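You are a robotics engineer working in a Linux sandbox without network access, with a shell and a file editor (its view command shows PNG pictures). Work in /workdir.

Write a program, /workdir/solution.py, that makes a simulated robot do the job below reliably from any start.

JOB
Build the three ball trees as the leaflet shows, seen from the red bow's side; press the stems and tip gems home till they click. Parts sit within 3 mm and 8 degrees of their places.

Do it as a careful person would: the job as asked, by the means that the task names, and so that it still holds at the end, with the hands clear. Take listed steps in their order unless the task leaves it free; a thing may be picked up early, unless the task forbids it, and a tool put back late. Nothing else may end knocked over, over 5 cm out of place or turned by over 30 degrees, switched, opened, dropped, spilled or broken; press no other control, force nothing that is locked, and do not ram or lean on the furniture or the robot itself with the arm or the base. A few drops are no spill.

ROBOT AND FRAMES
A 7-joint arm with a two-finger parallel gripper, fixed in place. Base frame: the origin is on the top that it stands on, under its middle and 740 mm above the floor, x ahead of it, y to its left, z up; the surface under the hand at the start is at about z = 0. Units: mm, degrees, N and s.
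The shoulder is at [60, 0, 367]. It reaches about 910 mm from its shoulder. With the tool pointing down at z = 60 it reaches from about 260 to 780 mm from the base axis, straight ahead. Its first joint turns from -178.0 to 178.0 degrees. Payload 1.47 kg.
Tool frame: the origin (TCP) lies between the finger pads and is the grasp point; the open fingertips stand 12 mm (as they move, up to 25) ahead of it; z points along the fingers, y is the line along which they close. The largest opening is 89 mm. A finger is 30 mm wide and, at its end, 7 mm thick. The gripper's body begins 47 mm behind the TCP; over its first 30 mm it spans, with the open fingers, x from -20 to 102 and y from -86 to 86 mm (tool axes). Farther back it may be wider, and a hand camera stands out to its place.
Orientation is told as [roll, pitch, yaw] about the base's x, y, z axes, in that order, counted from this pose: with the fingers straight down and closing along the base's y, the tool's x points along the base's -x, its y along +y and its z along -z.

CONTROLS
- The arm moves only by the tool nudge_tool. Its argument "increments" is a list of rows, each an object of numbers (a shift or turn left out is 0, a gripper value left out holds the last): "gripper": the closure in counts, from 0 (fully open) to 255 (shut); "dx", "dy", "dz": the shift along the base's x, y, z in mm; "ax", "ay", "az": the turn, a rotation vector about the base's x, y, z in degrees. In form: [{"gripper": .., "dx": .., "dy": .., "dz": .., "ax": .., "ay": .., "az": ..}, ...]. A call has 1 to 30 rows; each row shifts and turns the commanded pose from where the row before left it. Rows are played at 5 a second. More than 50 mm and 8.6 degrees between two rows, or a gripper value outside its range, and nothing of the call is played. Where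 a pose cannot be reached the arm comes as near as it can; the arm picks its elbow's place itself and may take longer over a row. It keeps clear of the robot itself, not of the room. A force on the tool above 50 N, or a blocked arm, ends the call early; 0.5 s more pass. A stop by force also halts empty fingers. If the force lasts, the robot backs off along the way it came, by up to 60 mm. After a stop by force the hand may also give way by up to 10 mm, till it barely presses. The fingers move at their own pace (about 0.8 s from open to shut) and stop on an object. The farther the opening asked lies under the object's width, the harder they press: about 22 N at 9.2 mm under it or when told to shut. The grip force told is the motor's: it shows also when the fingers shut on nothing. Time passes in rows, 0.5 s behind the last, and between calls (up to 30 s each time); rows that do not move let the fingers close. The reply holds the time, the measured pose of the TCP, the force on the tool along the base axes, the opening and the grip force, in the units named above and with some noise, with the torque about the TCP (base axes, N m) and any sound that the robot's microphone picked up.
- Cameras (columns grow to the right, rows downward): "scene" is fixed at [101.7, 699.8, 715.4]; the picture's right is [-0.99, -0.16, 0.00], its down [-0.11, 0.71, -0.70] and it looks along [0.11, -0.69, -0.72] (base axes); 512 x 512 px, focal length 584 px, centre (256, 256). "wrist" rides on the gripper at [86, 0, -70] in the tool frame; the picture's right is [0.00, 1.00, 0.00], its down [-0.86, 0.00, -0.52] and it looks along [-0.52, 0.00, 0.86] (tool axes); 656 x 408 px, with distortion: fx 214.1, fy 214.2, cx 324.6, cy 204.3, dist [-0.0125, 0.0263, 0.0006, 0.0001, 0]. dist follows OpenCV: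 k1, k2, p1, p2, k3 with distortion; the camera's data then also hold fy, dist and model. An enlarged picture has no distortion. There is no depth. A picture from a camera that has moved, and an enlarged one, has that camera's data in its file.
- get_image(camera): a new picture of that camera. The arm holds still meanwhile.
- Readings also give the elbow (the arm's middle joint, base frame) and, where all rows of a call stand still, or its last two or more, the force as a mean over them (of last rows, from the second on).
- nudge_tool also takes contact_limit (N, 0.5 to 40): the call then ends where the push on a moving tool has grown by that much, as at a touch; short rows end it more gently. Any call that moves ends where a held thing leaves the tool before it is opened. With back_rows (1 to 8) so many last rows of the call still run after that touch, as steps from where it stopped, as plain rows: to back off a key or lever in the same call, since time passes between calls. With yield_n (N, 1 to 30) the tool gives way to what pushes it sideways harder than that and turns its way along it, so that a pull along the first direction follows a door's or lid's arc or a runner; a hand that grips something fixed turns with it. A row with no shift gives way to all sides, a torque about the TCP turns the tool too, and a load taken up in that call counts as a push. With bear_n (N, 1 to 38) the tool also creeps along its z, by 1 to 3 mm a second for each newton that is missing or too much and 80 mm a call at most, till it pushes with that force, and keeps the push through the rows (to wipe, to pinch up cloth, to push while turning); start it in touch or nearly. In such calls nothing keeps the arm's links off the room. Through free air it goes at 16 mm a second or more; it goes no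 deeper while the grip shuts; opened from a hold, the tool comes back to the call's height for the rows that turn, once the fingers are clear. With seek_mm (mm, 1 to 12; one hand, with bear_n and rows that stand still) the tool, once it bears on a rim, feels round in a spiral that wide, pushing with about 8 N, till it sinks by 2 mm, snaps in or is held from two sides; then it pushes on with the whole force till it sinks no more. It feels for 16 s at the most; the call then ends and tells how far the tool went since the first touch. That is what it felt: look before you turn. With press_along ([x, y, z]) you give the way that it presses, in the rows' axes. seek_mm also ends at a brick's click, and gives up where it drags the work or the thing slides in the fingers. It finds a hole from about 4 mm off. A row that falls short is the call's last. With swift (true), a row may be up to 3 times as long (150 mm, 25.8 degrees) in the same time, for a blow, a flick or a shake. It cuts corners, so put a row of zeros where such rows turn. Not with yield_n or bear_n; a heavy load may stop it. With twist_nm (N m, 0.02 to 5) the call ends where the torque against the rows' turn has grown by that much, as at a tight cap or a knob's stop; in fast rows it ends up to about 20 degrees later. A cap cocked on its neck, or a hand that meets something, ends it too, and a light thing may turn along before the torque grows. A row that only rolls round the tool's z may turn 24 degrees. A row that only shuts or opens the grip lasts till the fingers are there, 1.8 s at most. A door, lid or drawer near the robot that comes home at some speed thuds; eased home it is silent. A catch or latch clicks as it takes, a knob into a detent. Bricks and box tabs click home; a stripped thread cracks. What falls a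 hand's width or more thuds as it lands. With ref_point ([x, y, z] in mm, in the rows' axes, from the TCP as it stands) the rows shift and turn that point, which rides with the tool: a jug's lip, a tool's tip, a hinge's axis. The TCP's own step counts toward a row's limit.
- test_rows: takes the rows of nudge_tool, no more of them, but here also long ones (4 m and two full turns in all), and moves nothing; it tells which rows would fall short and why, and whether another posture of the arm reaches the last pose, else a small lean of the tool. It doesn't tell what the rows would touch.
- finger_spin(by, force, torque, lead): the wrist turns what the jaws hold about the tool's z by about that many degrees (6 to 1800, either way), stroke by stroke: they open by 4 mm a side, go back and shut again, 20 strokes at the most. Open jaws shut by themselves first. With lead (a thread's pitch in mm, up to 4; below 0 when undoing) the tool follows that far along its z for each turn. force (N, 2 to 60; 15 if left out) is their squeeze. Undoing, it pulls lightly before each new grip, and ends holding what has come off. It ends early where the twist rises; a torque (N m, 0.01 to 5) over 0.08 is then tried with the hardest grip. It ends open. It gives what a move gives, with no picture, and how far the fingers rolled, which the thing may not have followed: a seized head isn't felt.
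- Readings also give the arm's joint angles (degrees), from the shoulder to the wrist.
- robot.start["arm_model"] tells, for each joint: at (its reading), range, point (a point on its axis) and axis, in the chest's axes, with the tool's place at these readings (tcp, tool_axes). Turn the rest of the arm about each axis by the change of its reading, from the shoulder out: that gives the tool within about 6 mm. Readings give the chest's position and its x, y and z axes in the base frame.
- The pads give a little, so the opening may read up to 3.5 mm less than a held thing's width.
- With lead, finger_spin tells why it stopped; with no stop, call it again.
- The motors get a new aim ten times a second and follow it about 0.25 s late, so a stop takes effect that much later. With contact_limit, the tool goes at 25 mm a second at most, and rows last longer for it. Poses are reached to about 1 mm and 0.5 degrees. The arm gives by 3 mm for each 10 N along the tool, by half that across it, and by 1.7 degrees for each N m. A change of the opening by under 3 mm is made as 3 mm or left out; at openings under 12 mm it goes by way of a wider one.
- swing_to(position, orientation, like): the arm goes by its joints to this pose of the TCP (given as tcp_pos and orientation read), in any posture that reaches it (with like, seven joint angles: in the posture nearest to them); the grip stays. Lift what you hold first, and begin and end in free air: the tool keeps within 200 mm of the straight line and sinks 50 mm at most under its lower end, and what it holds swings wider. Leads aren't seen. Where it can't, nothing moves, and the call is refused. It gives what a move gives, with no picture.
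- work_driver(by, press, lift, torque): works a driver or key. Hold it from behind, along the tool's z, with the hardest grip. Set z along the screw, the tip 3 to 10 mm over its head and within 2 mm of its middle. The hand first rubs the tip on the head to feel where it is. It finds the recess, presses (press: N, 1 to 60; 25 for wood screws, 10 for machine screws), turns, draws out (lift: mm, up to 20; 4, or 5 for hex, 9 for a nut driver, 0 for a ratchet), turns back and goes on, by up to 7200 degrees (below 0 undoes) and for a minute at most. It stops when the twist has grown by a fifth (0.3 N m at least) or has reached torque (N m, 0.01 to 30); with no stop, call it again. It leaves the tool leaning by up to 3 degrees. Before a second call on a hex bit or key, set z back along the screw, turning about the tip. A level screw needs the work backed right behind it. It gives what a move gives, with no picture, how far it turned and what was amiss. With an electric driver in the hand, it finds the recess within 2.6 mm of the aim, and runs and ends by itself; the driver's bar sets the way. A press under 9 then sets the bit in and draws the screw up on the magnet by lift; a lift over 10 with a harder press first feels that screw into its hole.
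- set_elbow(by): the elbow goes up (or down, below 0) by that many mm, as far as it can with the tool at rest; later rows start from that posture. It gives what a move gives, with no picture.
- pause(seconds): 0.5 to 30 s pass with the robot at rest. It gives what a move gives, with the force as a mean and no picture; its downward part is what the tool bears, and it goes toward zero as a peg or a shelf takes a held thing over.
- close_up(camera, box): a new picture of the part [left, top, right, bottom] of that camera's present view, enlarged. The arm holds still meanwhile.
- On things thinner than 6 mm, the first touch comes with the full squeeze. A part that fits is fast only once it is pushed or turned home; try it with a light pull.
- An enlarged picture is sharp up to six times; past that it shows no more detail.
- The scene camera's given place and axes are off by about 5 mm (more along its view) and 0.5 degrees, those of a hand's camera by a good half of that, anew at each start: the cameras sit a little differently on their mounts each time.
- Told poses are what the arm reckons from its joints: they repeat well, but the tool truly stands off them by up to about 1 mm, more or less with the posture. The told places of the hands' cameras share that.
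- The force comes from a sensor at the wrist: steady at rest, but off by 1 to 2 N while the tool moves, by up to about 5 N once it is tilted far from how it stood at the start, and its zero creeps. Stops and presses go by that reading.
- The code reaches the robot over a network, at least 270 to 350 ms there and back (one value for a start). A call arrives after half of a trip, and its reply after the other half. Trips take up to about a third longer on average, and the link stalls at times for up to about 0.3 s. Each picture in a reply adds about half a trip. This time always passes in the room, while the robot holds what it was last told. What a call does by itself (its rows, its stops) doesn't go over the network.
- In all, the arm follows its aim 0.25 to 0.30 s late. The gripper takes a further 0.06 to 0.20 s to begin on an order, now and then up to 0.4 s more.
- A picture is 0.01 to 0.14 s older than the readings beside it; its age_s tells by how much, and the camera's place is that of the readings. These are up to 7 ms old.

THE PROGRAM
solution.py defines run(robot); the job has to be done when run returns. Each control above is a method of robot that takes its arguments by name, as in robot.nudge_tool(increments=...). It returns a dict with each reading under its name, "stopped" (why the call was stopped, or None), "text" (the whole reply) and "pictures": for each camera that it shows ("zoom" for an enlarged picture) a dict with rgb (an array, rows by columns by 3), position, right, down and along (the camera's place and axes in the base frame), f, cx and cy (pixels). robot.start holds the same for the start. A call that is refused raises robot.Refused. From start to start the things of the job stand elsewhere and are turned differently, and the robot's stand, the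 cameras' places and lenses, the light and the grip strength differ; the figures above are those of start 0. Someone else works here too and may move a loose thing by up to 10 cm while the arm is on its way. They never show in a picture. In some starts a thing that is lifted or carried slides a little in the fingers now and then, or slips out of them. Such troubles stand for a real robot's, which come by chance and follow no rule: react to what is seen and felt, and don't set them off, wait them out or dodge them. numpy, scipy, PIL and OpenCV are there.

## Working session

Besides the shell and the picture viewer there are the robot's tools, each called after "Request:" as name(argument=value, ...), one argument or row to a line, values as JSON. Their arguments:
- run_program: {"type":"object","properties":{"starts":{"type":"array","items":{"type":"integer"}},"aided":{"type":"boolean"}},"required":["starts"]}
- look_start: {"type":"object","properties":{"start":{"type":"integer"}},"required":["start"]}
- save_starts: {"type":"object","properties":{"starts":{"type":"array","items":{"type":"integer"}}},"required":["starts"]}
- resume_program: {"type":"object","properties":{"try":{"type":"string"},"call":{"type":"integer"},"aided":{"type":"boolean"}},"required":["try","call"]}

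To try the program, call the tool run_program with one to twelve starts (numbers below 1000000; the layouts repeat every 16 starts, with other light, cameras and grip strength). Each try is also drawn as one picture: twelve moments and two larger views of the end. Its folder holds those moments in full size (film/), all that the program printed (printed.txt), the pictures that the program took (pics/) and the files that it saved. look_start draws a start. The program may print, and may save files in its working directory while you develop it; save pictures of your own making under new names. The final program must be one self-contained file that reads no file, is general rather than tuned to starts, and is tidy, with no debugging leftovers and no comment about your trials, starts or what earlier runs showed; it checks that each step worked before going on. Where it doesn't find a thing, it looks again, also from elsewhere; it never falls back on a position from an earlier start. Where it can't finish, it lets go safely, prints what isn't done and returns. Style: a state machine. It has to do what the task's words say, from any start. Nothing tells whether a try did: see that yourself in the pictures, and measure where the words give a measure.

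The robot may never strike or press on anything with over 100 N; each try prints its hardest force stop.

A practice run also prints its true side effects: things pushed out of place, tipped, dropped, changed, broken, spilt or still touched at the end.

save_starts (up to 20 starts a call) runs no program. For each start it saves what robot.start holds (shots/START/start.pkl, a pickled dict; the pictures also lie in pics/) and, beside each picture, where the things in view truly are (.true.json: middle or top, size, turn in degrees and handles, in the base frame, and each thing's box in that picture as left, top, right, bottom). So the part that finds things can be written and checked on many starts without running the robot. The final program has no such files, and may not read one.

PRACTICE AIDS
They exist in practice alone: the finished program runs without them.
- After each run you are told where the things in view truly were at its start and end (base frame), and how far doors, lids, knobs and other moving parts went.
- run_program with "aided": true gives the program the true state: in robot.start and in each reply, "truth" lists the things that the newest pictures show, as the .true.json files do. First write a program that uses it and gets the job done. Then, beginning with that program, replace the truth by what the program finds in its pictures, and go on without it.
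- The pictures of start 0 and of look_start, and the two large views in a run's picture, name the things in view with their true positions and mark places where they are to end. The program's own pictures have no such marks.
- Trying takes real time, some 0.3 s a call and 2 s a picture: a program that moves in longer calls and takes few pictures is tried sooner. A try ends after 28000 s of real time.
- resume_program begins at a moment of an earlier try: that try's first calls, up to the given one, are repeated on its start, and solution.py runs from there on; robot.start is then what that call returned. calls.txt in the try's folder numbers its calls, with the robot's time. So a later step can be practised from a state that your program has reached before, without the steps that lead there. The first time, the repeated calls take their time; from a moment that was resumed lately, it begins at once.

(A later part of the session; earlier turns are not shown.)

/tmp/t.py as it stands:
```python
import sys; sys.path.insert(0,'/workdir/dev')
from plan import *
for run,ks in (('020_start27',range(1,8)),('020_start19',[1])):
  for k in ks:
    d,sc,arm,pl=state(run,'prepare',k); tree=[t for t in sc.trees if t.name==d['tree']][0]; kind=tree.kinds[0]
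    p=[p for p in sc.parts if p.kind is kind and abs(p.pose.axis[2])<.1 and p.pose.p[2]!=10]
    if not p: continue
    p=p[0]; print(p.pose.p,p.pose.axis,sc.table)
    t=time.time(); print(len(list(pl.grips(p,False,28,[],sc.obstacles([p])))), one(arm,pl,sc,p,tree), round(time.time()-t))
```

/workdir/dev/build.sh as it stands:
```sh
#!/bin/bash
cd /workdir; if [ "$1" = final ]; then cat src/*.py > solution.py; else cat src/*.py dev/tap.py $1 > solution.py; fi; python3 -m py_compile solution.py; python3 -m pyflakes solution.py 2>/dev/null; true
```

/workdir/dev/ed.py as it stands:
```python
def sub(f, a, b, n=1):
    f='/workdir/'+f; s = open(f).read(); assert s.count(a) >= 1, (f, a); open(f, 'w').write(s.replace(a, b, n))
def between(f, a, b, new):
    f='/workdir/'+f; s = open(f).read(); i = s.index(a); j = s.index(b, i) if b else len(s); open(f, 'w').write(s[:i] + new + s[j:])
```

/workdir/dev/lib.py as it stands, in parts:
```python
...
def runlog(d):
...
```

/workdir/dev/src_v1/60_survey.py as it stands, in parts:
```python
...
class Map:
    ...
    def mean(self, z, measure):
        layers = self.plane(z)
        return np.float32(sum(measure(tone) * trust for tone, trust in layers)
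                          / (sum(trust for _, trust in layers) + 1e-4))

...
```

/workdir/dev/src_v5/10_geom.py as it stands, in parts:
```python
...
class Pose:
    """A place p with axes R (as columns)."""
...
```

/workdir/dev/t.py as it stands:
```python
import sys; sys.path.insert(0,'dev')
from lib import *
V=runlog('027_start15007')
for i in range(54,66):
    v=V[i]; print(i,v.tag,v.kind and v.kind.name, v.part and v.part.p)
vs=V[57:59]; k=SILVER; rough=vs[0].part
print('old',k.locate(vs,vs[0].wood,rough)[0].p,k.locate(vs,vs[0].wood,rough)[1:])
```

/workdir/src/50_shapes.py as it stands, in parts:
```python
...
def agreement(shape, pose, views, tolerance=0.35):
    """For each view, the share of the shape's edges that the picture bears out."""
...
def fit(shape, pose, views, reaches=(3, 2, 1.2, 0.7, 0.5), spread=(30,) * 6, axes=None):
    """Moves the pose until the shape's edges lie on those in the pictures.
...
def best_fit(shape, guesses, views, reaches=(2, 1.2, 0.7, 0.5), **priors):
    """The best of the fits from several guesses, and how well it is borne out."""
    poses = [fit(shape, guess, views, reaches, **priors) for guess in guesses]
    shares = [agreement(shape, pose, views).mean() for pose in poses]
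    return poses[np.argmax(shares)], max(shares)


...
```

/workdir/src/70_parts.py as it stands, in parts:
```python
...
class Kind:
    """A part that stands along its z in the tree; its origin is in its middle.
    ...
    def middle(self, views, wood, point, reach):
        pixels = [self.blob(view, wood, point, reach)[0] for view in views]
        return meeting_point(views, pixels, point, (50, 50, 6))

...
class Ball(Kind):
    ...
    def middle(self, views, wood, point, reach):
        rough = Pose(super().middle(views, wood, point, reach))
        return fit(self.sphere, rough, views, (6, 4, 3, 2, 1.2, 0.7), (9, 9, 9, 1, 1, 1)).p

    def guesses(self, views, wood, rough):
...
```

```bash
cd /workdir && python3 - <<'EOF'
import sys; sys.path.insert(0,'dev')
from ed import *
sub('src/70_parts.py','''        rough = Pose(super().middle(views, wood, point, reach))
        return fit(self.sphere, rough, views, (6, 4, 3, 2, 1.2, 0.7), (9, 9, 9, 1, 1, 1)).p
''','''        guesses = [Pose(super().middle(views, wood, point, reach)), Pose(point)]
        return best_fit(self.sphere, guesses, views, (6, 4, 3, 2, 1.2, 0.7),
                        spread=(9, 9, 9, 1, 1, 1))[0].p
''')
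EOF
timeout 300 python3 dev/t.py | tail -1
cat > dev/t2.py <<'EOF'
import sys; sys.path.insert(0,'dev')
from lib import *
def oldmid(self,views,wood,point,reach):
    rough=Pose(Kind.middle(self,views,wood,point,reach))
    return fit(self.sphere, rough, views, (6, 4, 3, 2, 1.2, 0.7), (9, 9, 9, 1, 1, 1)).p
import os
for d in sorted(glob.glob('/workdir/runs/02[67]_start*')):
    if not os.path.exists(d+'/log.pkl'): continue
    V=runlog(d); out=[]
    for a,b in zip(V,V[1:]):
        if a.tag==b.tag=='inspect' and isinstance(a.kind,Ball) and np.allclose(a.part.p,b.part.p):
            k=a.kind; o=oldmid(k,[a,b],a.wood,a.part.p,14); n=k.middle([a,b],a.wood,a.part.p,14)
            out.append('%.1f(%.2f/%.2f)'%(np.linalg.norm(o-n),agreement(k.sphere,Pose(o),[a,b]).mean(),agreement(k.sphere,Pose(n),[a,b]).mean()))
    print(d[-12:],*out,flush=True); del V
EOF
timeout 550 python3 dev/t2.py
```

```text
old [ 117.01 -214.78   33.01] (np.float64(0.8706767622606687), np.float64(0.6952168089228101))
6_start10013 0.0(0.88/0.88) 0.0(0.77/0.77) 0.0(0.89/0.89)
6_start11009 0.0(0.77/0.77) 0.0(0.77/0.77) 0.0(0.93/0.93) 0.0(0.86/0.86)
6_start12014 0.0(0.83/0.83) 0.0(0.63/0.63) 0.0(0.94/0.94) 0.0(0.92/0.92)
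26_start6009 0.0(0.72/0.73) 0.0(0.84/0.84) 16.1(0.08/0.09) 0.0(0.81/0.81) 0.0(0.91/0.91) 0.0(0.94/0.94) 0.0(0.93/0.93)
26_start8021 0.0(0.85/0.85) 0.0(0.89/0.89) 0.0(0.71/0.71) 0.0(0.89/0.89)
26_start9003 0.0(0.88/0.88) 0.0(0.84/0.84) 0.0(0.94/0.94) 0.0(0.94/0.94)
7_start13008 0.0(0.81/0.81) 0.0(0.81/0.81) 0.0(0.92/0.92) 0.0(0.85/0.85)
7_start14003 0.0(0.73/0.73) 0.0(0.64/0.64) 0.0(0.88/0.88) 0.0(0.91/0.91)
7_start15007 15.5(0.14/0.83) 10.4(0.25/0.80) 0.0(0.76/0.76) 14.0(0.05/0.08) 0.0(0.81/0.81) 0.0(0.81/0.81) 0.0(0.87/0.87) 0.0(0.82/0.82)
7_start16012 0.0(0.83/0.83) 0.0(0.80/0.80) 0.0(0.87/0.87) 0.0(0.84/0.84)
```

```bash
cd /workdir && cat src/*.py | awk 'length>100' ; dev/build.sh final; wc solution.py; grep -n "open(\|pickle\|truth\|import " solution.py; cp solution.py dev/solution_ctx7_a.py; python3 -c "
for s in (20000,20001,20004,20005,20006,20010): print(s,s%16)"
```

```text
  2349  12954 108376 solution.py
3:import collections
4:import copy
5:import functools
6:import heapq
7:import itertools
8:import math
10:import cv2
11:import numpy as np
12:from scipy import ndimage
13:from scipy.optimize import least_squares
14:from scipy.spatial.transform import Rotation
20000 0
20001 1
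20004 4
20005 5
20006 6
20010 10
```

Request:
run_program(
  starts=[20000,20001,20004,20005,20006,20010],
)

```text
start 20000: the program ran to its end; ended at 960 s after 499 calls; force stops 0; side effects: none; picture: runs/028_start20000/film.png
truly, at the start (base frame, mm): tree plinth middle [309.0, -115.0, 23.0], turned -133.0 degrees; trunk sleeve middle [154.0, 224.0, 12.0], turned 91.0 degrees; drilled white ball middle [254.0, -408.0, 27.0], turned 106.0 degrees; trunk sleeve middle [179.0, 157.0, 12.0], turned 4.0 degrees; drilled silver ball middle [207.0, -343.0, 32.0], turned 24.0 degrees; spacer bead middle [330.0, -401.0, 15.0], turned -127.0 degrees; drilled white ball middle [250.0, -590.0, 19.0], turned -87.0 degrees; trunk sleeve middle [324.0, 196.0, 20.0], turned -70.0 degrees; drilled silver ball middle [415.0, -416.0, 32.0], turned 139.0 degrees; spacer bead middle [330.0, -498.0, 15.0], turned 119.0 degrees; short stem middle [233.0, 235.0, 53.0], turned -90.0 degrees; tip gem middle [163.0, 367.0, 13.0], turned 130.0 degrees; tall stem middle [318.0, 235.0, 84.0], turned -90.0 degrees; tip gem middle [301.0, 375.0, 21.0], turned -124.0 degrees; medium stem middle [403.0, 235.0, 65.0], turned -90.0 degrees; tip gem middle [414.0, 161.0, 12.0], turned -1.0 degrees
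truly, at the end (base frame, mm): tree plinth middle [309.0, -115.0, 23.0], turned -133.0 degrees; trunk sleeve middle [367.0, -56.0, 54.0], turned -110.0 degrees; drilled white ball middle [366.0, -57.0, 85.0], turned 165.0 degrees; trunk sleeve middle [255.0, -177.0, 54.0], turned 132.0 degrees; drilled silver ball middle [255.0, -176.0, 90.0], turned 36.0 degrees; spacer bead middle [311.0, -117.0, 121.0], turned -65.0 degrees; drilled white ball middle [311.0, -117.0, 146.0], turned -45.0 degrees; trunk sleeve middle [310.0, -116.0, 54.0], turned 0.0 degrees; drilled silver ball middle [311.0, -118.0, 90.0], turned 110.0 degrees; spacer bead middle [255.0, -177.0, 121.0], turned 128.0 degrees; tip gem middle [367.0, -57.0, 117.0], turned -67.0 degrees; tip gem middle [311.0, -117.0, 179.0], turned 135.0 degrees; tip gem middle [255.0, -177.0, 142.0], turned -165.0 degrees; ball board middle [311.0, -410.0, 18.0], turned -78.0 degrees; leaflet middle [566.0, -47.0, 133.0], turned -93.0 degrees
left tree: done
middle tree: done
right tree: done

start 20001: the program ran to its end; ended at 896 s after 481 calls; force stops 0; side effects: none; picture: runs/028_start20001/film.png
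truly, at the start (base frame, mm): tree plinth middle [308.0, 178.0, 23.0], turned -73.0 degrees; trunk sleeve middle [112.0, 417.0, 12.0], turned 79.0 degrees; drilled white ball middle [316.0, -231.0, 27.0], turned -70.0 degrees; trunk sleeve middle [281.0, 393.0, 20.0], turned -1.0 degrees; drilled silver ball middle [263.0, -142.0, 32.0], turned -132.0 degrees; spacer bead middle [408.0, -206.0, 15.0], turned 81.0 degrees; drilled white ball middle [231.0, -399.0, 19.0], turned -146.0 degrees; trunk sleeve middle [327.0, 356.0, 12.0], turned -6.0 degrees; drilled silver ball middle [338.0, -326.0, 32.0], turned -28.0 degrees; spacer bead middle [406.0, -307.0, 15.0], turned 26.0 degrees; short stem middle [231.0, 434.0, 53.0], turned -92.0 degrees; tip gem middle [212.0, 536.0, 21.0], turned -163.0 degrees; tall stem middle [316.0, 431.0, 84.0], turned -92.0 degrees; tip gem middle [267.0, 522.0, 21.0], turned 114.0 degrees; medium stem middle [401.0, 427.0, 65.0], turned -92.0 degrees; tip gem middle [233.0, 395.0, 21.0], turned 99.0 degrees
truly, at the end (base frame, mm): tree plinth middle [308.0, 178.0, 23.0], turned -73.0 degrees; trunk sleeve middle [287.0, 257.0, 54.0], turned 36.0 degrees; drilled white ball middle [287.0, 257.0, 85.0], turned 51.0 degrees; trunk sleeve middle [311.0, 180.0, 54.0], turned -57.0 degrees; drilled silver ball middle [312.0, 180.0, 90.0], turned -115.0 degrees; spacer bead middle [311.0, 179.0, 121.0], turned 150.0 degrees; drilled white ball middle [311.0, 180.0, 146.0], turned -42.0 degrees; trunk sleeve middle [336.0, 102.0, 54.0], turned -28.0 degrees; drilled silver ball middle [335.0, 101.0, 90.0], turned 74.0 degrees; spacer bead middle [335.0, 101.0, 121.0], turned 78.0 degrees; tip gem middle [287.0, 258.0, 117.0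], turned 170.0 degrees; tip gem middle [311.0, 179.0, 179.0], turned 90.0 degrees; tip gem middle [335.0, 101.0, 142.0], turned 63.0 degrees; leaflet middle [578.0, 175.0, 133.0], turned -90.0 degrees; stem board middle [319.0, 485.0, 18.0], turned -93.0 degrees
left tree: done
middle tree: done
right tree: done

start 20004: the program ran to its end; ended at 982 s after 512 calls; force stops 0; side effects: none; picture: runs/028_start20004/film.png
truly, at the start (base frame, mm): tree plinth middle [292.0, 93.0, 23.0], turned -59.0 degrees; trunk sleeve middle [202.0, 465.0, 20.0], turned -90.0 degrees; drilled white ball middle [186.0, -447.0, 19.0], turned -15.0 degrees; trunk sleeve middle [391.0, 342.0, 20.0], turned 146.0 degrees; drilled silver ball middle [302.0, -282.0, 32.0], turned 1.0 degrees; spacer bead middle [360.0, -225.0, 15.0], turned 122.0 degrees; drilled white ball middle [353.0, -491.0, 21.0], turned 56.0 degrees; trunk sleeve middle [417.0, 430.0, 20.0], turned -136.0 degrees; drilled silver ball middle [264.0, -358.0, 32.0], turned -109.0 degrees; spacer bead middle [304.0, -175.0, 12.0], turned -72.0 degrees; short stem middle [233.0, 385.0, 53.0], turned -90.0 degrees; tip gem middle [92.0, 512.0, 13.0], turned 68.0 degrees; tall stem middle [318.0, 385.0, 84.0], turned -90.0 degrees; tip gem middle [263.0, 444.0, 21.0], turned 176.0 degrees; medium stem middle [403.0, 385.0, 65.0], turned -90.0 degrees; tip gem middle [359.0, 431.0, 21.0], turned -23.0 degrees
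truly, at the end (base frame, mm): tree plinth middle [292.0, 93.0, 23.0], turned -59.0 degrees; trunk sleeve middle [252.0, 164.0, 54.0], turned -121.0 degrees; drilled white ball middle [294.0, 94.0, 146.0], turned 72.0 degrees; trunk sleeve middle [337.0, 25.0, 54.0], turned 56.0 degrees; drilled silver ball middle [294.0, 95.0, 90.0], turned 72.0 degrees; spacer bead middle [294.0, 95.0, 121.0], turned 174.0 degrees; drilled white ball middle [252.0, 164.0, 85.0], turned -146.0 degrees; trunk sleeve middle [295.0, 95.0, 54.0], turned 64.0 degrees; drilled silver ball middle [337.0, 24.0, 90.0], turned -56.0 degrees; spacer bead middle [338.0, 24.0, 121.0], turned -66.0 degrees; tip gem middle [252.0, 165.0, 117.0], turned 28.0 degrees; tip gem middle [295.0, 95.0, 179.0], turned 107.0 degrees; tip gem middle [337.0, 24.0, 142.0], turned -123.0 degrees; leaflet middle [574.0, 92.0, 133.0], turned -93.0 degrees; stem board middle [319.0, 439.0, 18.0], turned -90.0 degrees
pick: the tall stem has moved
prepare: there is no way to grip the tall stem
pick: the trunk sleeve has moved
inspect: no trunk sleeve is to be made out where one was seen
left tree: done
middle tree: done
right tree: done

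start 20005: the program ran to its end; ended at 892 s after 477 calls; force stops 0; side effects: none; picture: runs/028_start20005/film.png
truly, at the start (base frame, mm): tree plinth middle [285.0, 140.0, 23.0], turned 59.0 degrees; trunk sleeve middle [155.0, 434.0, 12.0], turned 104.0 degrees; drilled white ball middle [281.0, -139.0, 27.0], turned 24.0 degrees; trunk sleeve middle [288.0, 493.0, 20.0], turned 104.0 degrees; drilled silver ball middle [221.0, -291.0, 32.0], turned 164.0 degrees; spacer bead middle [408.0, -122.0, 11.0], turned 47.0 degrees; drilled white ball middle [371.0, -475.0, 21.0], turned -17.0 degrees; trunk sleeve middle [362.0, 498.0, 20.0], turned 36.0 degrees; drilled silver ball middle [309.0, -251.0, 32.0], turned -92.0 degrees; spacer bead middle [376.0, -226.0, 15.0], turned -149.0 degrees; short stem middle [233.0, 435.0, 53.0], turned -90.0 degrees; tip gem middle [191.0, 582.0, 21.0], turned 76.0 degrees; tall stem middle [318.0, 435.0, 84.0], turned -90.0 degrees; tip gem middle [232.0, 398.0, 21.0], turned 1.0 degrees; medium stem middle [403.0, 435.0, 65.0], turned -90.0 degrees; tip gem middle [269.0, 570.0, 21.0], turned 19.0 degrees
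truly, at the end (base frame, mm): tree plinth middle [285.0, 141.0, 23.0], turned 59.0 degrees; trunk sleeve middle [324.0, 212.0, 54.0], turned -79.0 degrees; drilled white ball middle [282.0, 142.0, 146.0], turned 90.0 degrees; trunk sleeve middle [240.0, 71.0, 54.0], turned 56.0 degrees; drilled silver ball middle [324.0, 213.0, 90.0], turned -97.0 degrees; spacer bead middle [282.0, 142.0, 121.0], turned 174.0 degrees; drilled white ball middle [240.0, 72.0, 85.0], turned -154.0 degrees; trunk sleeve middle [283.0, 143.0, 54.0], turned 26.0 degrees; drilled silver ball middle [282.0, 142.0, 90.0], turned -29.0 degrees; spacer bead middle [324.0, 213.0, 121.0], turned -117.0 degrees; tip gem middle [241.0, 71.0, 117.0], turned -39.0 degrees; tip gem middle [282.0, 142.0, 179.0], turned 121.0 degrees; tip gem middle [324.0, 213.0, 142.0], turned -22.0 degrees; stem board middle [318.0, 490.0, 18.0], turned -90.0 degrees; leaflet middle [543.0, 149.0, 133.0], turned -81.0 degrees
left tree: done
middle tree: done
right tree: done

start 20006: the program ran to its end; ended at 936 s after 502 calls; force stops 0; side effects: none; picture: runs/028_start20006/film.png
truly, at the start (base frame, mm): tree plinth middle [306.0, 233.0, 23.0], turned -90.0 degrees; trunk sleeve middle [86.0, 495.0, 12.0], turned -39.0 degrees; drilled white ball middle [350.0, -81.0, 27.0], turned 134.0 degrees; trunk sleeve middle [262.0, 449.0, 20.0], turned 77.0 degrees; drilled silver ball middle [242.0, -95.0, 32.0], turned -95.0 degrees; spacer bead middle [352.0, -174.0, 15.0], turned -179.0 degrees; drilled white ball middle [420.0, -259.0, 27.0], turned -29.0 degrees; trunk sleeve middle [318.0, 444.0, 20.0], turned -85.0 degrees; drilled silver ball middle [272.0, -206.0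, 32.0], turned -152.0 degrees; spacer bead middle [349.0, -249.0, 15.0], turned 125.0 degrees; short stem middle [233.0, 485.0, 53.0], turned -90.0 degrees; tip gem middle [67.0, 627.0, 13.0], turned -50.0 degrees; tall stem middle [318.0, 485.0, 84.0], turned -90.0 degrees; tip gem middle [300.0, 676.0, 11.0], turned 70.0 degrees; medium stem middle [403.0, 485.0, 65.0], turned -90.0 degrees; tip gem middle [207.0, 655.0, 13.0], turned -142.0 degrees
truly, at the end (base frame, mm): tree plinth middle [306.0, 233.0, 23.0], turned -90.0 degrees; trunk sleeve middle [309.0, 315.0, 54.0], turned -79.0 degrees; drilled white ball middle [310.0, 233.0, 146.0], turned 164.0 degrees; trunk sleeve middle [310.0, 233.0, 54.0], turned 41.0 degrees; drilled silver ball middle [309.0, 233.0, 90.0], turned -27.0 degrees; spacer bead middle [309.0, 151.0, 121.0], turned -146.0 degrees; drilled white ball middle [310.0, 315.0, 85.0], turned 18.0 degrees; trunk sleeve middle [309.0, 151.0, 54.0], turned -136.0 degrees; drilled silver ball middle [309.0, 151.0, 90.0], turned -104.0 degrees; spacer bead middle [310.0, 232.0, 121.0], turned -116.0 degrees; tip gem middle [310.0, 315.0, 117.0], turned -80.0 degrees; tip gem middle [309.0, 233.0, 179.0], turned 73.0 degrees; tip gem middle [309.0, 151.0, 142.0], turned 156.0 degrees; leaflet middle [539.0, 195.0, 133.0], turned -87.0 degrees; stem board middle [318.0, 540.0, 18.0], turned -90.0 degrees
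left tree: done
middle tree: done
right tree: done

start 20010: the program ran to its end; ended at 901 s after 472 calls; force stops 0; side effects: none; picture: runs/028_start20010/film.png
truly, at the start (base frame, mm): tree plinth middle [247.0, 175.0, 23.0], turned 116.0 degrees; trunk sleeve middle [49.0, 457.0, 12.0], turned -69.0 degrees; drilled white ball middle [284.0, -193.0, 27.0], turned 87.0 degrees; trunk sleeve middle [260.0, 556.0, 20.0], turned -21.0 degrees; drilled silver ball middle [238.0, -91.0, 32.0], turned 82.0 degrees; spacer bead middle [351.0, -120.0, 15.0], turned -170.0 degrees; drilled white ball middle [297.0, -261.0, 27.0], turned 13.0 degrees; trunk sleeve middle [211.0, 411.0, 12.0], turned -4.0 degrees; drilled silver ball middle [379.0, -435.0, 26.0], turned 103.0 degrees; spacer bead middle [409.0, -86.0, 15.0], turned 42.0 degrees; short stem middle [233.0, 485.0, 53.0], turned -90.0 degrees; tip gem middle [161.0, 552.0, 13.0], turned -10.0 degrees; tall stem middle [318.0, 485.0, 84.0], turned -90.0 degrees; tip gem middle [384.0, 542.0, 21.0], turned -23.0 degrees; medium stem middle [403.0, 485.0, 65.0], turned -90.0 degrees; tip gem middle [256.0, 626.0, 21.0], turned -65.0 degrees
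truly, at the end (base frame, mm): tree plinth middle [247.0, 175.0, 23.0], turned 116.0 degrees; trunk sleeve middle [244.0, 173.0, 54.0], turned -118.0 degrees; drilled white ball middle [243.0, 174.0, 146.0], turned 169.0 degrees; trunk sleeve middle [280.0, 100.0, 54.0], turned -64.0 degrees; drilled silver ball middle [244.0, 173.0, 90.0], turned -163.0 degrees; spacer bead middle [207.0, 247.0, 121.0], turned -110.0 degrees; drilled white ball middle [280.0, 100.0, 85.0], turned 82.0 degrees; trunk sleeve middle [207.0, 247.0, 54.0], turned 85.0 degrees; drilled silver ball middle [208.0, 246.0, 90.0], turned -123.0 degrees; spacer bead middle [244.0, 174.0, 121.0], turned 105.0 degrees; tip gem middle [280.0, 100.0, 117.0], turned -138.0 degrees; tip gem middle [244.0, 173.0, 179.0], turned -45.0 degrees; tip gem middle [207.0, 247.0, 142.0], turned -62.0 degrees; leaflet middle [581.0, 128.0, 133.0], turned -91.0 degrees; stem board middle [318.0, 540.0, 18.0], turned -90.0 degrees; ball board middle [316.0, -183.0, 18.0], turned -91.0 degrees
left tree: done
middle tree: done
right tree: done
```

View /workdir/runs/028_start20004/film.png

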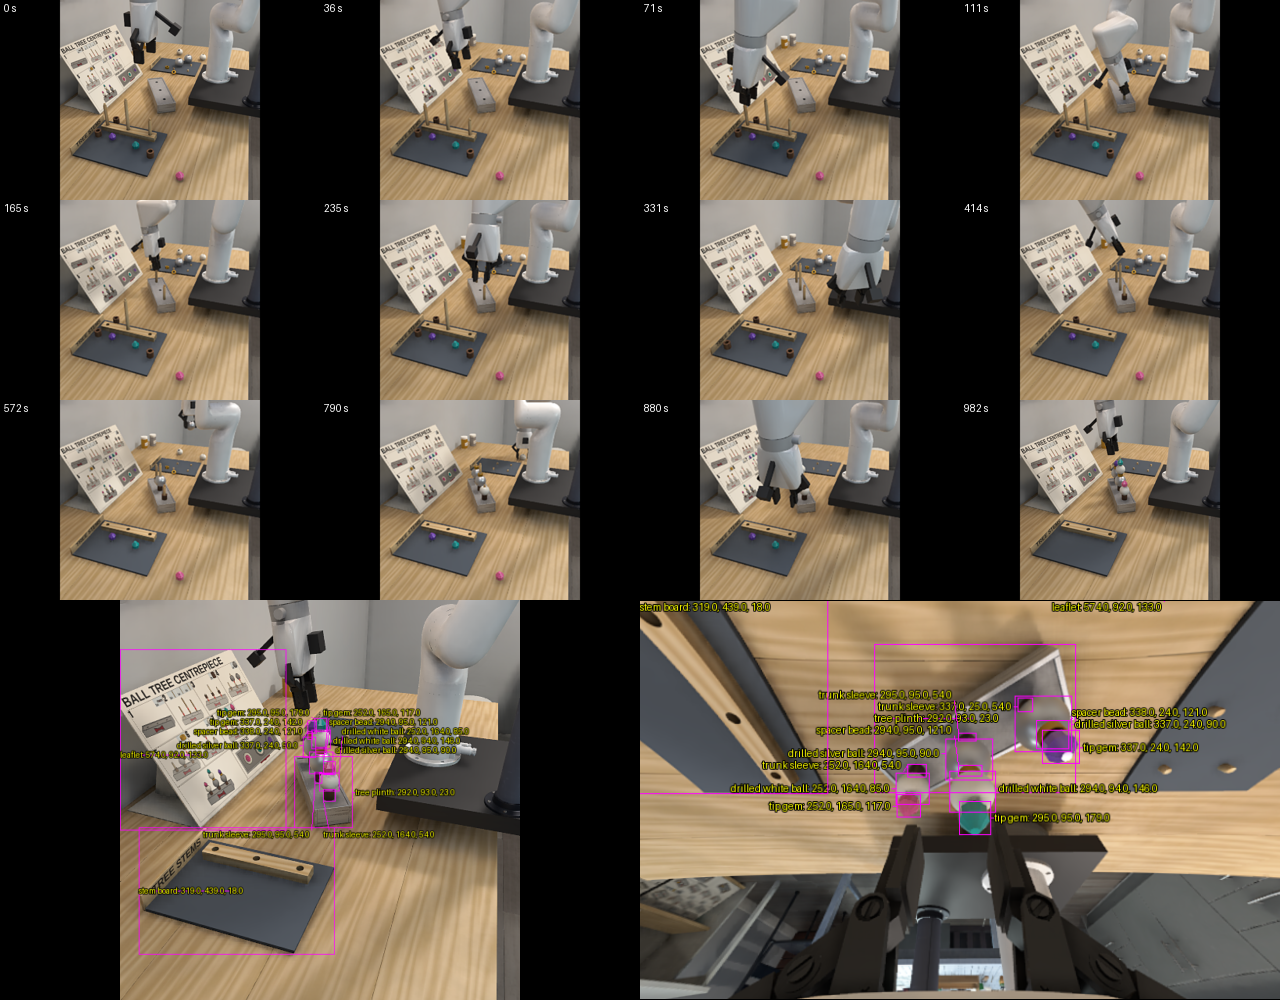

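```bash
cd /workdir; python3 -c "
for s in (30002,30003,30007,30012,30013,30015): print(s,s%16)"
```

```text
30002 2
30003 3
30007 7
30012 12
30013 13
30015 15
```

Request:
run_program(
  starts=[30002,30003,30007,30012,30013,30015],
)

```text
start 30002: the program ran to its end; ended at 924 s after 498 calls; force stops 0; side effects: none; picture: runs/029_start30002/film.png
truly, at the start (base frame, mm): tree plinth middle [300.0, 148.0, 23.0], turned -105.0 degrees; trunk sleeve middle [213.0, 577.0, 20.0], turned -132.0 degrees; drilled white ball middle [318.0, -170.0, 27.0], turned -90.0 degrees; trunk sleeve middle [360.0, 571.0, 20.0], turned 69.0 degrees; drilled silver ball middle [202.0, 17.0, 26.0], turned -53.0 degrees; spacer bead middle [345.0, -108.0, 7.0], turned -32.0 degrees; drilled white ball middle [277.0, -241.0, 27.0], turned -117.0 degrees; trunk sleeve middle [403.0, 495.0, 20.0], turned -90.0 degrees; drilled silver ball middle [272.0, -473.0, 26.0], turned 46.0 degrees; spacer bead middle [407.0, -328.0, 15.0], turned -178.0 degrees; short stem middle [233.0, 435.0, 53.0], turned -90.0 degrees; tip gem middle [192.0, 450.0, 21.0], turned -171.0 degrees; tall stem middle [318.0, 435.0, 84.0], turned -90.0 degrees; tip gem middle [271.0, 364.0, 12.0], turned -3.0 degrees; medium stem middle [403.0, 435.0, 65.0], turned -90.0 degrees; tip gem middle [337.0, 394.0, 21.0], turned 30.0 degrees
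truly, at the end (base frame, mm): tree plinth middle [299.0, 148.0, 23.0], turned -106.0 degrees; trunk sleeve middle [323.0, 226.0, 54.0], turned -157.0 degrees; drilled white ball middle [324.0, 226.0, 85.0], turned 12.0 degrees; trunk sleeve middle [279.0, 68.0, 54.0], turned -25.0 degrees; drilled silver ball middle [279.0, 68.0, 90.0], turned -147.0 degrees; spacer bead middle [279.0, 68.0, 121.0], turned 73.0 degrees; drilled white ball middle [302.0, 147.0, 146.0], turned -69.0 degrees; trunk sleeve middle [302.0, 147.0, 54.0], turned -126.0 degrees; drilled silver ball middle [302.0, 148.0, 90.0], turned -50.0 degrees; spacer bead middle [301.0, 147.0, 121.0], turned -113.0 degrees; tip gem middle [324.0, 226.0, 117.0], turned -116.0 degrees; tip gem middle [302.0, 147.0, 179.0], turned 51.0 degrees; tip gem middle [280.0, 68.0, 142.0], turned -39.0 degrees; leaflet middle [549.0, 145.0, 133.0], turned -86.0 degrees; ball board middle [318.0, -230.0, 18.0], turned -90.0 degrees
inspect: no spacer bead is to be made out where one was seen
search: there is no place to look from
left tree: done
middle tree: done
right tree: done

start 30003: the program ran to its end; ended at 903 s after 482 calls; force stops 0; side effects: none; picture: runs/029_start30003/film.png
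truly, at the start (base frame, mm): tree plinth middle [323.0, 31.0, 23.0], turned 54.0 degrees; trunk sleeve middle [117.0, 493.0, 12.0], turned 87.0 degrees; drilled white ball middle [337.0, -286.0, 27.0], turned 78.0 degrees; trunk sleeve middle [279.0, 460.0, 20.0], turned -154.0 degrees; drilled silver ball middle [252.0, -176.0, 32.0], turned -67.0 degrees; spacer bead middle [458.0, -306.0, 15.0], turned -178.0 degrees; drilled white ball middle [234.0, -314.0, 27.0], turned 171.0 degrees; trunk sleeve middle [433.0, 491.0, 20.0], turned 163.0 degrees; drilled silver ball middle [395.0, -183.0, 32.0], turned 177.0 degrees; spacer bead middle [376.0, -365.0, 11.0], turned 63.0 degrees; short stem middle [233.0, 385.0, 53.0], turned -90.0 degrees; tip gem middle [186.0, 407.0, 21.0], turned -100.0 degrees; tall stem middle [318.0, 385.0, 84.0], turned -90.0 degrees; tip gem middle [325.0, 465.0, 21.0], turned 21.0 degrees; medium stem middle [403.0, 385.0, 65.0], turned -90.0 degrees; tip gem middle [381.0, 528.0, 21.0], turned 54.0 degrees
truly, at the end (base frame, mm): tree plinth middle [323.0, 31.0, 23.0], turned 54.0 degrees; trunk sleeve middle [369.0, 100.0, 54.0], turned 13.0 degrees; drilled white ball middle [272.0, -34.0, 85.0], turned 132.0 degrees; trunk sleeve middle [272.0, -34.0, 54.0], turned 168.0 degrees; drilled silver ball middle [369.0, 99.0, 90.0], turned -86.0 degrees; spacer bead middle [321.0, 33.0, 121.0], turned 4.0 degrees; drilled white ball middle [320.0, 32.0, 146.0], turned 152.0 degrees; trunk sleeve middle [321.0, 32.0, 54.0], turned -6.0 degrees; drilled silver ball middle [321.0, 33.0, 90.0], turned -110.0 degrees; spacer bead middle [369.0, 100.0, 121.0], turned 135.0 degrees; tip gem middle [273.0, -34.0, 117.0], turned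 -104.0 degrees; tip gem middle [320.0, 33.0, 179.0], turned -54.0 degrees; tip gem middle [368.0, 99.0, 142.0], turned 0.0 degrees; leaflet middle [554.0, 94.0, 133.0], turned -91.0 degrees; ball board middle [334.0, -262.0, 18.0], turned -82.0 degrees
pick: the spacer bead has moved
inspect: no spacer bead is to be made out where one was seen
left tree: done
middle tree: done
right tree: done

start 30007: the program ran to its end; ended at 901 s after 495 calls; force stops 0; side effects: none; picture: runs/029_start30007/film.png
truly, at the start (base frame, mm): tree plinth middle [316.0, 68.0, 23.0], turned -87.0 degrees; trunk sleeve middle [100.0, 564.0, 12.0], turned 28.0 degrees; drilled white ball middle [426.0, -315.0, 27.0], turned 13.0 degrees; trunk sleeve middle [275.0, 484.0, 20.0], turned 167.0 degrees; drilled silver ball middle [236.0, -227.0, 32.0], turned -65.0 degrees; spacer bead middle [207.0, -164.0, 15.0], turned 170.0 degrees; trunk sleeve middle [264.0, 361.0, 12.0], turned 5.0 degrees; drilled silver ball middle [352.0, -94.0, 26.0], turned 176.0 degrees; spacer bead middle [317.0, -338.0, 11.0], turned 71.0 degrees; short stem middle [233.0, 435.0, 53.0], turned -90.0 degrees; tip gem middle [126.0, 470.0, 13.0], turned -75.0 degrees; tall stem middle [318.0, 435.0, 84.0], turned -90.0 degrees; tip gem middle [253.0, 566.0, 21.0], turned -2.0 degrees; medium stem middle [403.0, 435.0, 65.0], turned -90.0 degrees; tip gem middle [428.0, 574.0, 21.0], turned -5.0 degrees; stem board middle [318.0, 490.0, 18.0], turned -90.0 degrees
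truly, at the end (base frame, mm): tree plinth middle [316.0, 68.0, 23.0], turned -87.0 degrees; trunk sleeve middle [324.0, -14.0, 54.0], turned -57.0 degrees; drilled white ball middle [315.0, 150.0, 85.0], turned 72.0 degrees; trunk sleeve middle [315.0, 150.0, 54.0], turned 128.0 degrees; drilled silver ball middle [320.0, 68.0, 90.0], turned 13.0 degrees; spacer bead middle [319.0, 68.0, 121.0], turned -152.0 degrees; drilled white ball middle [319.0, 68.0, 146.0], turned 33.0 degrees; trunk sleeve middle [319.0, 68.0, 54.0], turned -74.0 degrees; drilled silver ball middle [324.0, -14.0, 90.0], turned 79.0 degrees; spacer bead middle [323.0, -13.0, 121.0], turned 45.0 degrees; tip gem middle [316.0, 150.0, 117.0], turned -132.0 degrees; tall stem middle [319.0, 68.0, 98.0], turned -130.0 degrees; tip gem middle [319.0, 68.0, 179.0], turned -76.0 degrees; tip gem middle [323.0, -14.0, 142.0], turned 166.0 degrees; ball board middle [318.0, -230.0, 18.0], turned -90.0 degrees; leaflet middle [573.0, 173.0, 133.0], turned -91.0 degrees
pick: the white ball has moved
inspect: no white ball is to be made out where one was seen
left tree: done
middle tree: done
right tree: done

start 30012: the program ran to its end; ended at 887 s after 480 calls; force stops 0; side effects: none; picture: runs/029_start30012/film.png
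truly, at the start (base frame, mm): tree plinth middle [314.0, 77.0, 23.0], turned -50.0 degrees; trunk sleeve middle [101.0, 411.0, 12.0], turned -6.0 degrees; drilled white ball middle [313.0, -236.0, 27.0], turned 71.0 degrees; trunk sleeve middle [269.0, 387.0, 20.0], turned 72.0 degrees; drilled silver ball middle [208.0, -243.0, 32.0], turned 0.0 degrees; spacer bead middle [383.0, -306.0, 15.0], turned 112.0 degrees; trunk sleeve middle [263.0, 446.0, 20.0], turned -178.0 degrees; drilled silver ball middle [320.0, -377.0, 32.0], turned -147.0 degrees; spacer bead middle [396.0, -385.0, 15.0], turned 26.0 degrees; short stem middle [233.0, 335.0, 53.0], turned -90.0 degrees; tip gem middle [169.0, 340.0, 13.0], turned 55.0 degrees; tall stem middle [318.0, 335.0, 84.0], turned -90.0 degrees; tip gem middle [375.0, 400.0, 21.0], turned -125.0 degrees; medium stem middle [403.0, 335.0, 65.0], turned -90.0 degrees; tip gem middle [403.0, 458.0, 21.0], turned -90.0 degrees; leaflet middle [561.0, 25.0, 133.0], turned -96.0 degrees
truly, at the end (base frame, mm): tree plinth middle [314.0, 77.0, 23.0], turned -50.0 degrees; trunk sleeve middle [370.0, 17.0, 54.0], turned -97.0 degrees; drilled white ball middle [263.0, 142.0, 85.0], turned -172.0 degrees; trunk sleeve middle [317.0, 79.0, 54.0], turned -24.0 degrees; drilled silver ball middle [370.0, 17.0, 90.0], turned 38.0 degrees; spacer bead middle [316.0, 79.0, 121.0], turned 163.0 degrees; drilled white ball middle [316.0, 79.0, 146.0], turned -15.0 degrees; trunk sleeve middle [263.0, 141.0, 54.0], turned 132.0 degrees; drilled silver ball middle [317.0, 79.0, 90.0], turned -94.0 degrees; spacer bead middle [370.0, 16.0, 121.0], turned 82.0 degrees; tip gem middle [264.0, 142.0, 117.0], turned 86.0 degrees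; tip gem middle [317.0, 79.0, 179.0], turned -37.0 degrees; tip gem middle [370.0, 17.0, 142.0], turned -158.0 degrees; leaflet middle [561.0, 25.0, 133.0], turned -96.0 degrees; stem board middle [318.0, 389.0, 18.0], turned -90.0 degrees
pick: the trunk sleeve has moved
inspect: no trunk sleeve is to be made out where one was seen
left tree: done
middle tree: done
right tree: done

start 30013: the program ran to its end; ended at 867 s after 475 calls; force stops 0; side effects: none; picture: runs/029_start30013/film.png
truly, at the start (base frame, mm): tree plinth middle [296.0, 137.0, 23.0], turned 91.0 degrees; trunk sleeve middle [217.0, 572.0, 20.0], turned 4.0 degrees; drilled white ball middle [309.0, -86.0, 27.0], turned 38.0 degrees; trunk sleeve middle [396.0, 442.0, 20.0], turned -136.0 degrees; drilled silver ball middle [222.0, -276.0, 32.0], turned 83.0 degrees; spacer bead middle [313.0, -288.0, 11.0], turned -149.0 degrees; drilled white ball middle [426.0, -269.0, 27.0], turned -34.0 degrees; trunk sleeve middle [178.0, 424.0, 12.0], turned -52.0 degrees; drilled silver ball middle [318.0, -205.0, 32.0], turned -90.0 degrees; spacer bead middle [399.0, -171.0, 15.0], turned 151.0 degrees; short stem middle [233.0, 485.0, 53.0], turned -90.0 degrees; tip gem middle [44.0, 473.0, 13.0], turned 86.0 degrees; tall stem middle [318.0, 485.0, 84.0], turned -90.0 degrees; tip gem middle [319.0, 527.0, 21.0], turned 113.0 degrees; medium stem middle [403.0, 485.0, 65.0], turned -90.0 degrees; tip gem middle [365.0, 514.0, 21.0], turned -19.0 degrees
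truly, at the end (base frame, mm): tree plinth middle [296.0, 137.0, 23.0], turned 91.0 degrees; trunk sleeve middle [295.0, 55.0, 54.0], turned -69.0 degrees; drilled white ball middle [293.0, 136.0, 146.0], turned 122.0 degrees; trunk sleeve middle [294.0, 136.0, 54.0], turned 17.0 degrees; drilled silver ball middle [291.0, 218.0, 90.0], turned -158.0 degrees; spacer bead middle [293.0, 137.0, 121.0], turned 95.0 degrees; drilled white ball middle [295.0, 54.0, 85.0], turned 146.0 degrees; trunk sleeve middle [292.0, 218.0, 54.0], turned -76.0 degrees; drilled silver ball middle [294.0, 136.0, 90.0], turned -93.0 degrees; spacer bead middle [292.0, 219.0, 121.0], turned -124.0 degrees; tip gem middle [295.0, 55.0, 117.0], turned -2.0 degrees; tip gem middle [293.0, 137.0, 179.0], turned 50.0 degrees; tip gem middle [292.0, 218.0, 142.0], turned -60.0 degrees; leaflet middle [568.0, 154.0, 133.0], turned -86.0 degrees; ball board middle [318.0, -180.0, 18.0], turned -90.0 degrees
left tree: done
middle tree: done
right tree: done

start 30015: the program ran to its end; ended at 981 s after 536 calls; force stops 0; side effects: none; picture: runs/029_start30015/film.png
truly, at the start (base frame, mm): tree plinth middle [377.0, -80.0, 23.0], turned -104.0 degrees; trunk sleeve middle [532.0, 260.0, 20.0], turned 12.0 degrees; trunk sleeve middle [511.0, 139.0, 12.0], turned -48.0 degrees; drilled silver ball middle [116.0, -215.0, 32.0], turned -136.0 degrees; spacer bead middle [286.0, -323.0, 12.0], turned -57.0 degrees; drilled white ball middle [223.0, -276.0, 27.0], turned -142.0 degrees; trunk sleeve middle [605.0, 211.0, 20.0], turned 153.0 degrees; drilled silver ball middle [94.0, -410.0, 32.0], turned -124.0 degrees; spacer bead middle [56.0, -275.0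, 15.0], turned -10.0 degrees; short stem middle [543.0, 213.0, 53.0], turned -135.0 degrees; tip gem middle [537.0, 352.0, 13.0], turned -77.0 degrees; tall stem middle [603.0, 153.0, 84.0], turned -135.0 degrees; tip gem middle [711.0, 245.0, 21.0], turned 47.0 degrees; medium stem middle [663.0, 93.0, 65.0], turned -135.0 degrees; tip gem middle [630.0, 258.0, 21.0], turned 74.0 degrees; leaflet middle [615.0, -199.0, 133.0], turned -135.0 degrees
truly, at the end (base frame, mm): tree plinth middle [377.0, -80.0, 23.0], turned -104.0 degrees; trunk sleeve middle [380.0, -82.0, 54.0], turned -116.0 degrees; drilled white ball middle [380.0, -81.0, 146.0], turned 99.0 degrees; trunk sleeve middle [361.0, -160.0, 54.0], turned 17.0 degrees; drilled silver ball middle [380.0, -82.0, 90.0], turned -91.0 degrees; spacer bead middle [380.0, -82.0, 121.0], turned 154.0 degrees; drilled white ball middle [401.0, -1.0, 85.0], turned -98.0 degrees; trunk sleeve middle [401.0, -1.0, 54.0], turned 122.0 degrees; drilled silver ball middle [360.0, -160.0, 90.0], turned -77.0 degrees; spacer bead middle [360.0, -161.0, 121.0], turned 130.0 degrees; tip gem middle [401.0, -2.0, 117.0], turned -122.0 degrees; tip gem middle [380.0, -81.0, 179.0], turned 4.0 degrees; tip gem middle [360.0, -161.0, 142.0], turned 28.0 degrees; leaflet middle [615.0, -199.0, 133.0], turned -135.0 degrees; ball board middle [131.0, -319.0, 18.0], turned -136.0 degrees
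left tree: done
middle tree: done
right tree: done
```

```bash
cd /workdir; ls runs/029_start30002 runs/029_start30002/film; ls runs/029_start30002/pics | wc -l; python3 - <<'EOF'
import cv2,glob,numpy as np
ims=[]
for d in sorted(glob.glob('/workdir/runs/02[89]_start*')):
    fs=sorted(glob.glob(d+'/pics/*_zoom.png'))
    im=cv2.imread(d+'/film.png')[600:1000,640:1280]
    im=cv2.resize(im,(480,300)); cv2.putText(im,d.split('start')[1],(5,290),0,0.8,(0,255,0),2); ims.append(im)
cv2.imwrite('/workdir/dev/a.png',np.vstack([np.hstack(ims[i:i+3]) for i in range(0,12,3)]))
EOF
```

```text
runs/029_start30002:
calls.txt
film
film.png
pics
printed.txt
solution.py

runs/029_start30002/film:
00_0s.png
01_40s.png
02_73s.png
03_110s.png
04_159s.png
05_226s.png
06_290s.png
07_403s.png
08_557s.png
09_725s.png
10_811s.png
11_924s.png
260
```

View /workdir/dev/a.png

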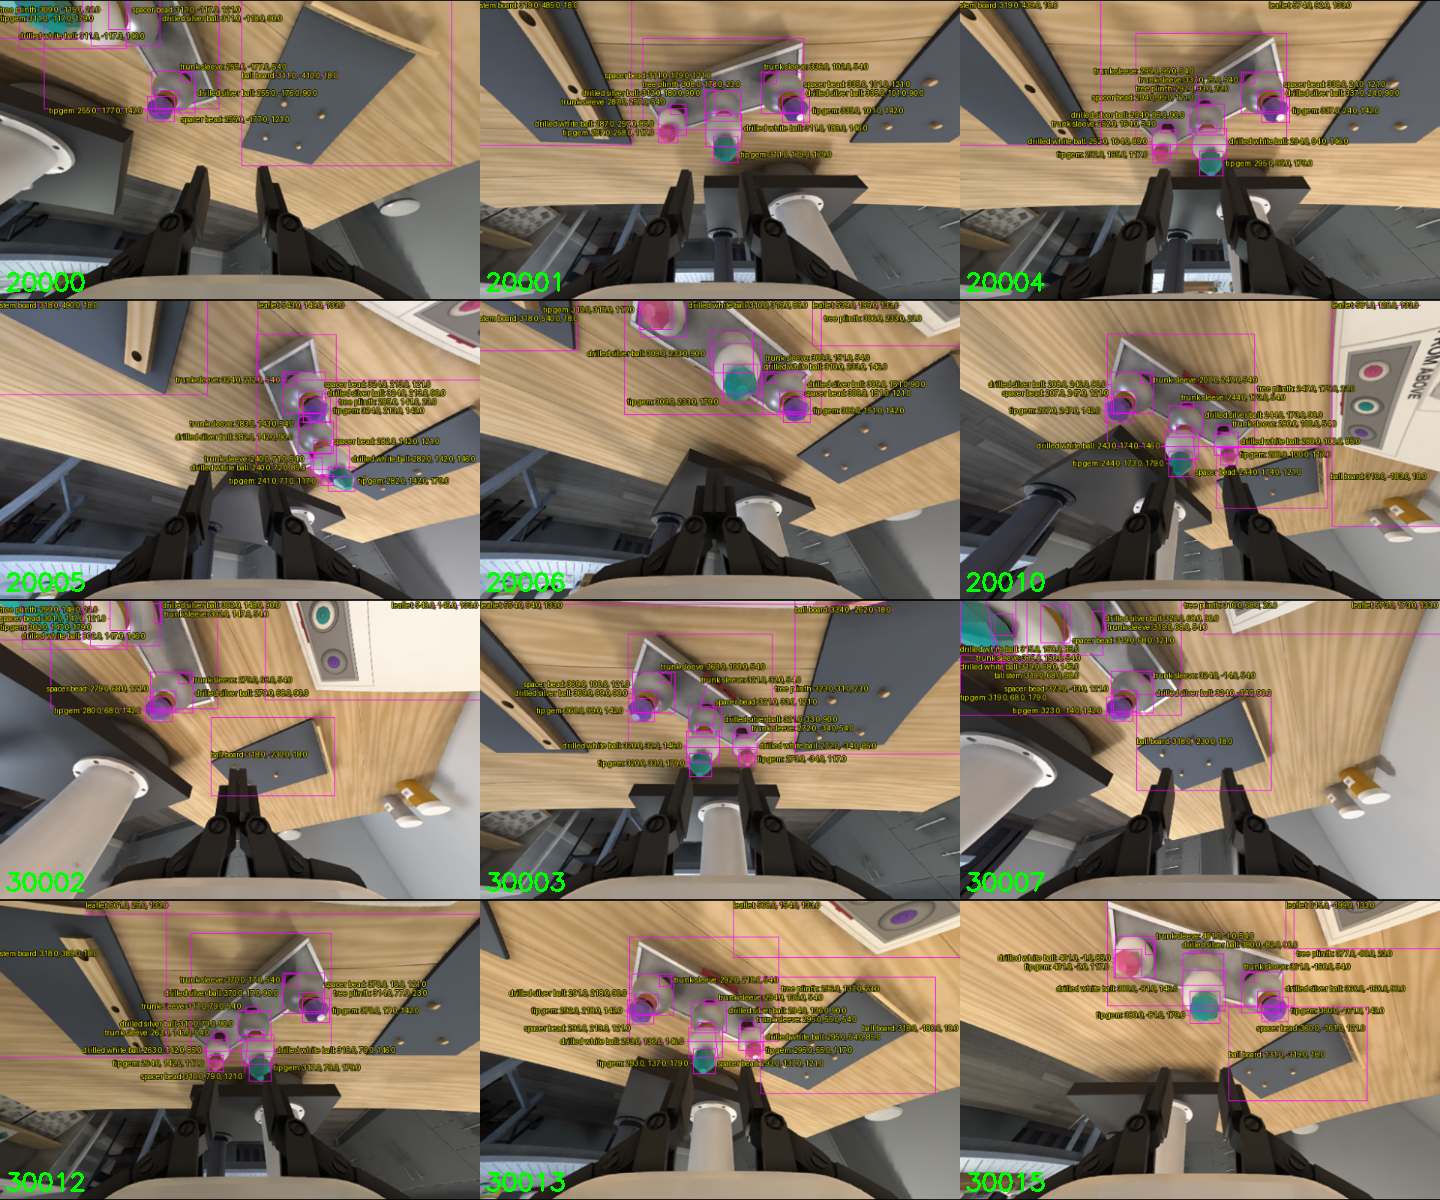

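```bash
cd /workdir && ls runs/028_start20004/pics | head -70 | tr '\n' ' '; echo; grep -n "close_up" runs/028_start20004/calls.txt | sed -n 15,45p | cut -c1-150; sed -n 1,12p runs/028_start20004/calls.txt | cut -c1-200; cat dev/mont.py
```

```text
000_scene.json 000_scene.png 000_wrist.json 000_wrist.png 003_zoom.json 003_zoom.png 006_zoom.json 006_zoom.png 008_zoom.json 008_zoom.png 010_zoom.json 010_zoom.png 013_zoom.json 013_zoom.png 015_zoom.json 015_zoom.png 017_zoom.json 017_zoom.png 020_zoom.json 020_zoom.png 022_zoom.json 022_zoom.png 025_zoom.json 025_zoom.png 027_zoom.json 027_zoom.png 030_zoom.json 030_zoom.png 033_zoom.json 033_zoom.png 035_zoom.json 035_zoom.png 038_zoom.json 038_zoom.png 040_zoom.json 040_zoom.png 043_zoom.json 043_zoom.png 046_zoom.json 046_zoom.png 048_zoom.json 048_zoom.png 054_zoom.json 054_zoom.png 062_zoom.json 062_zoom.png 063_zoom.json 063_zoom.png 067_zoom.json 067_zoom.png 085_zoom.json 085_zoom.png 091_zoom.json 091_zoom.png 099_zoom.json 099_zoom.png 100_zoom.json 100_zoom.png 104_zoom.json 104_zoom.png 123_zoom.json 123_zoom.png 128_zoom.json 128_zoom.png 131_zoom.json 131_zoom.png 134_zoom.json 134_zoom.png 136_zoom.json 136_zoom.png 
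31:31 46.0 s close_up
33:33 49.2 s close_up
35:35 55.5 s close_up
37:37 60.8 s close_up
39:39 64.3 s close_up
43:43 79.7 s close_up
49:49 91.3 s close_up
50:50 92.0 s close_up
53:53 100.1 s close_up
68:68 122.1 s close_up
72:72 133.4 s close_up
79:79 146.6 s close_up
80:80 147.2 s close_up
83:83 156.9 s close_up
100:100 181.7 s close_up
104:104 192.4 s close_up
107:107 195.3 s close_up
109:109 198.5 s close_up
111:111 203.4 s close_up
113:113 235.3 s close_up
115:115 238.1 s close_up
119:119 246.8 s close_up
125:125 257.6 s close_up
126:126 258.2 s close_up
129:129 267.2 s close_up
143:143 285.0 s close_up
145:145 289.0 s close_up
147:147 292.2 s close_up
151:151 304.9 s close_up
154:154 309.1 s close_up
156:156 314.4 s close_up
1 1.1 s nudge_tool
2 3.0 s swing_to
3 3.3 s close_up
4 5.0 s swing_to
5 5.4 s close_up
6 7.8 s swing_to
7 8.1 s close_up
8 9.7 s swing_to
9 10.0 s close_up
10 11.6 s swing_to
11 12.0 s close_up
12 14.4 s swing_to
import sys,cv2,glob,numpy as np
def mont(I,cols=3,w=520,out='/workdir/dev/a.png'):
    h=max(int(i.shape[0]*w/i.shape[1]) for i in I)
    S=[]
    for i in I:
        r=cv2.resize(i,(w,int(i.shape[0]*w/i.shape[1])),interpolation=cv2.INTER_AREA); c=np.zeros((h,w,3),np.uint8); c[:len(r)]=r; S.append(c)
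    while len(S)%cols: S.append(np.zeros_like(S[0]))
    cv2.imwrite(out,np.vstack([np.hstack(S[k:k+cols]) for k in range(0,len(S),cols)]))
if __name__=='__main__':
    mont([cv2.imread(f) for f in sys.argv[3:]],int(sys.argv[1]),int(sys.argv[2]))
```

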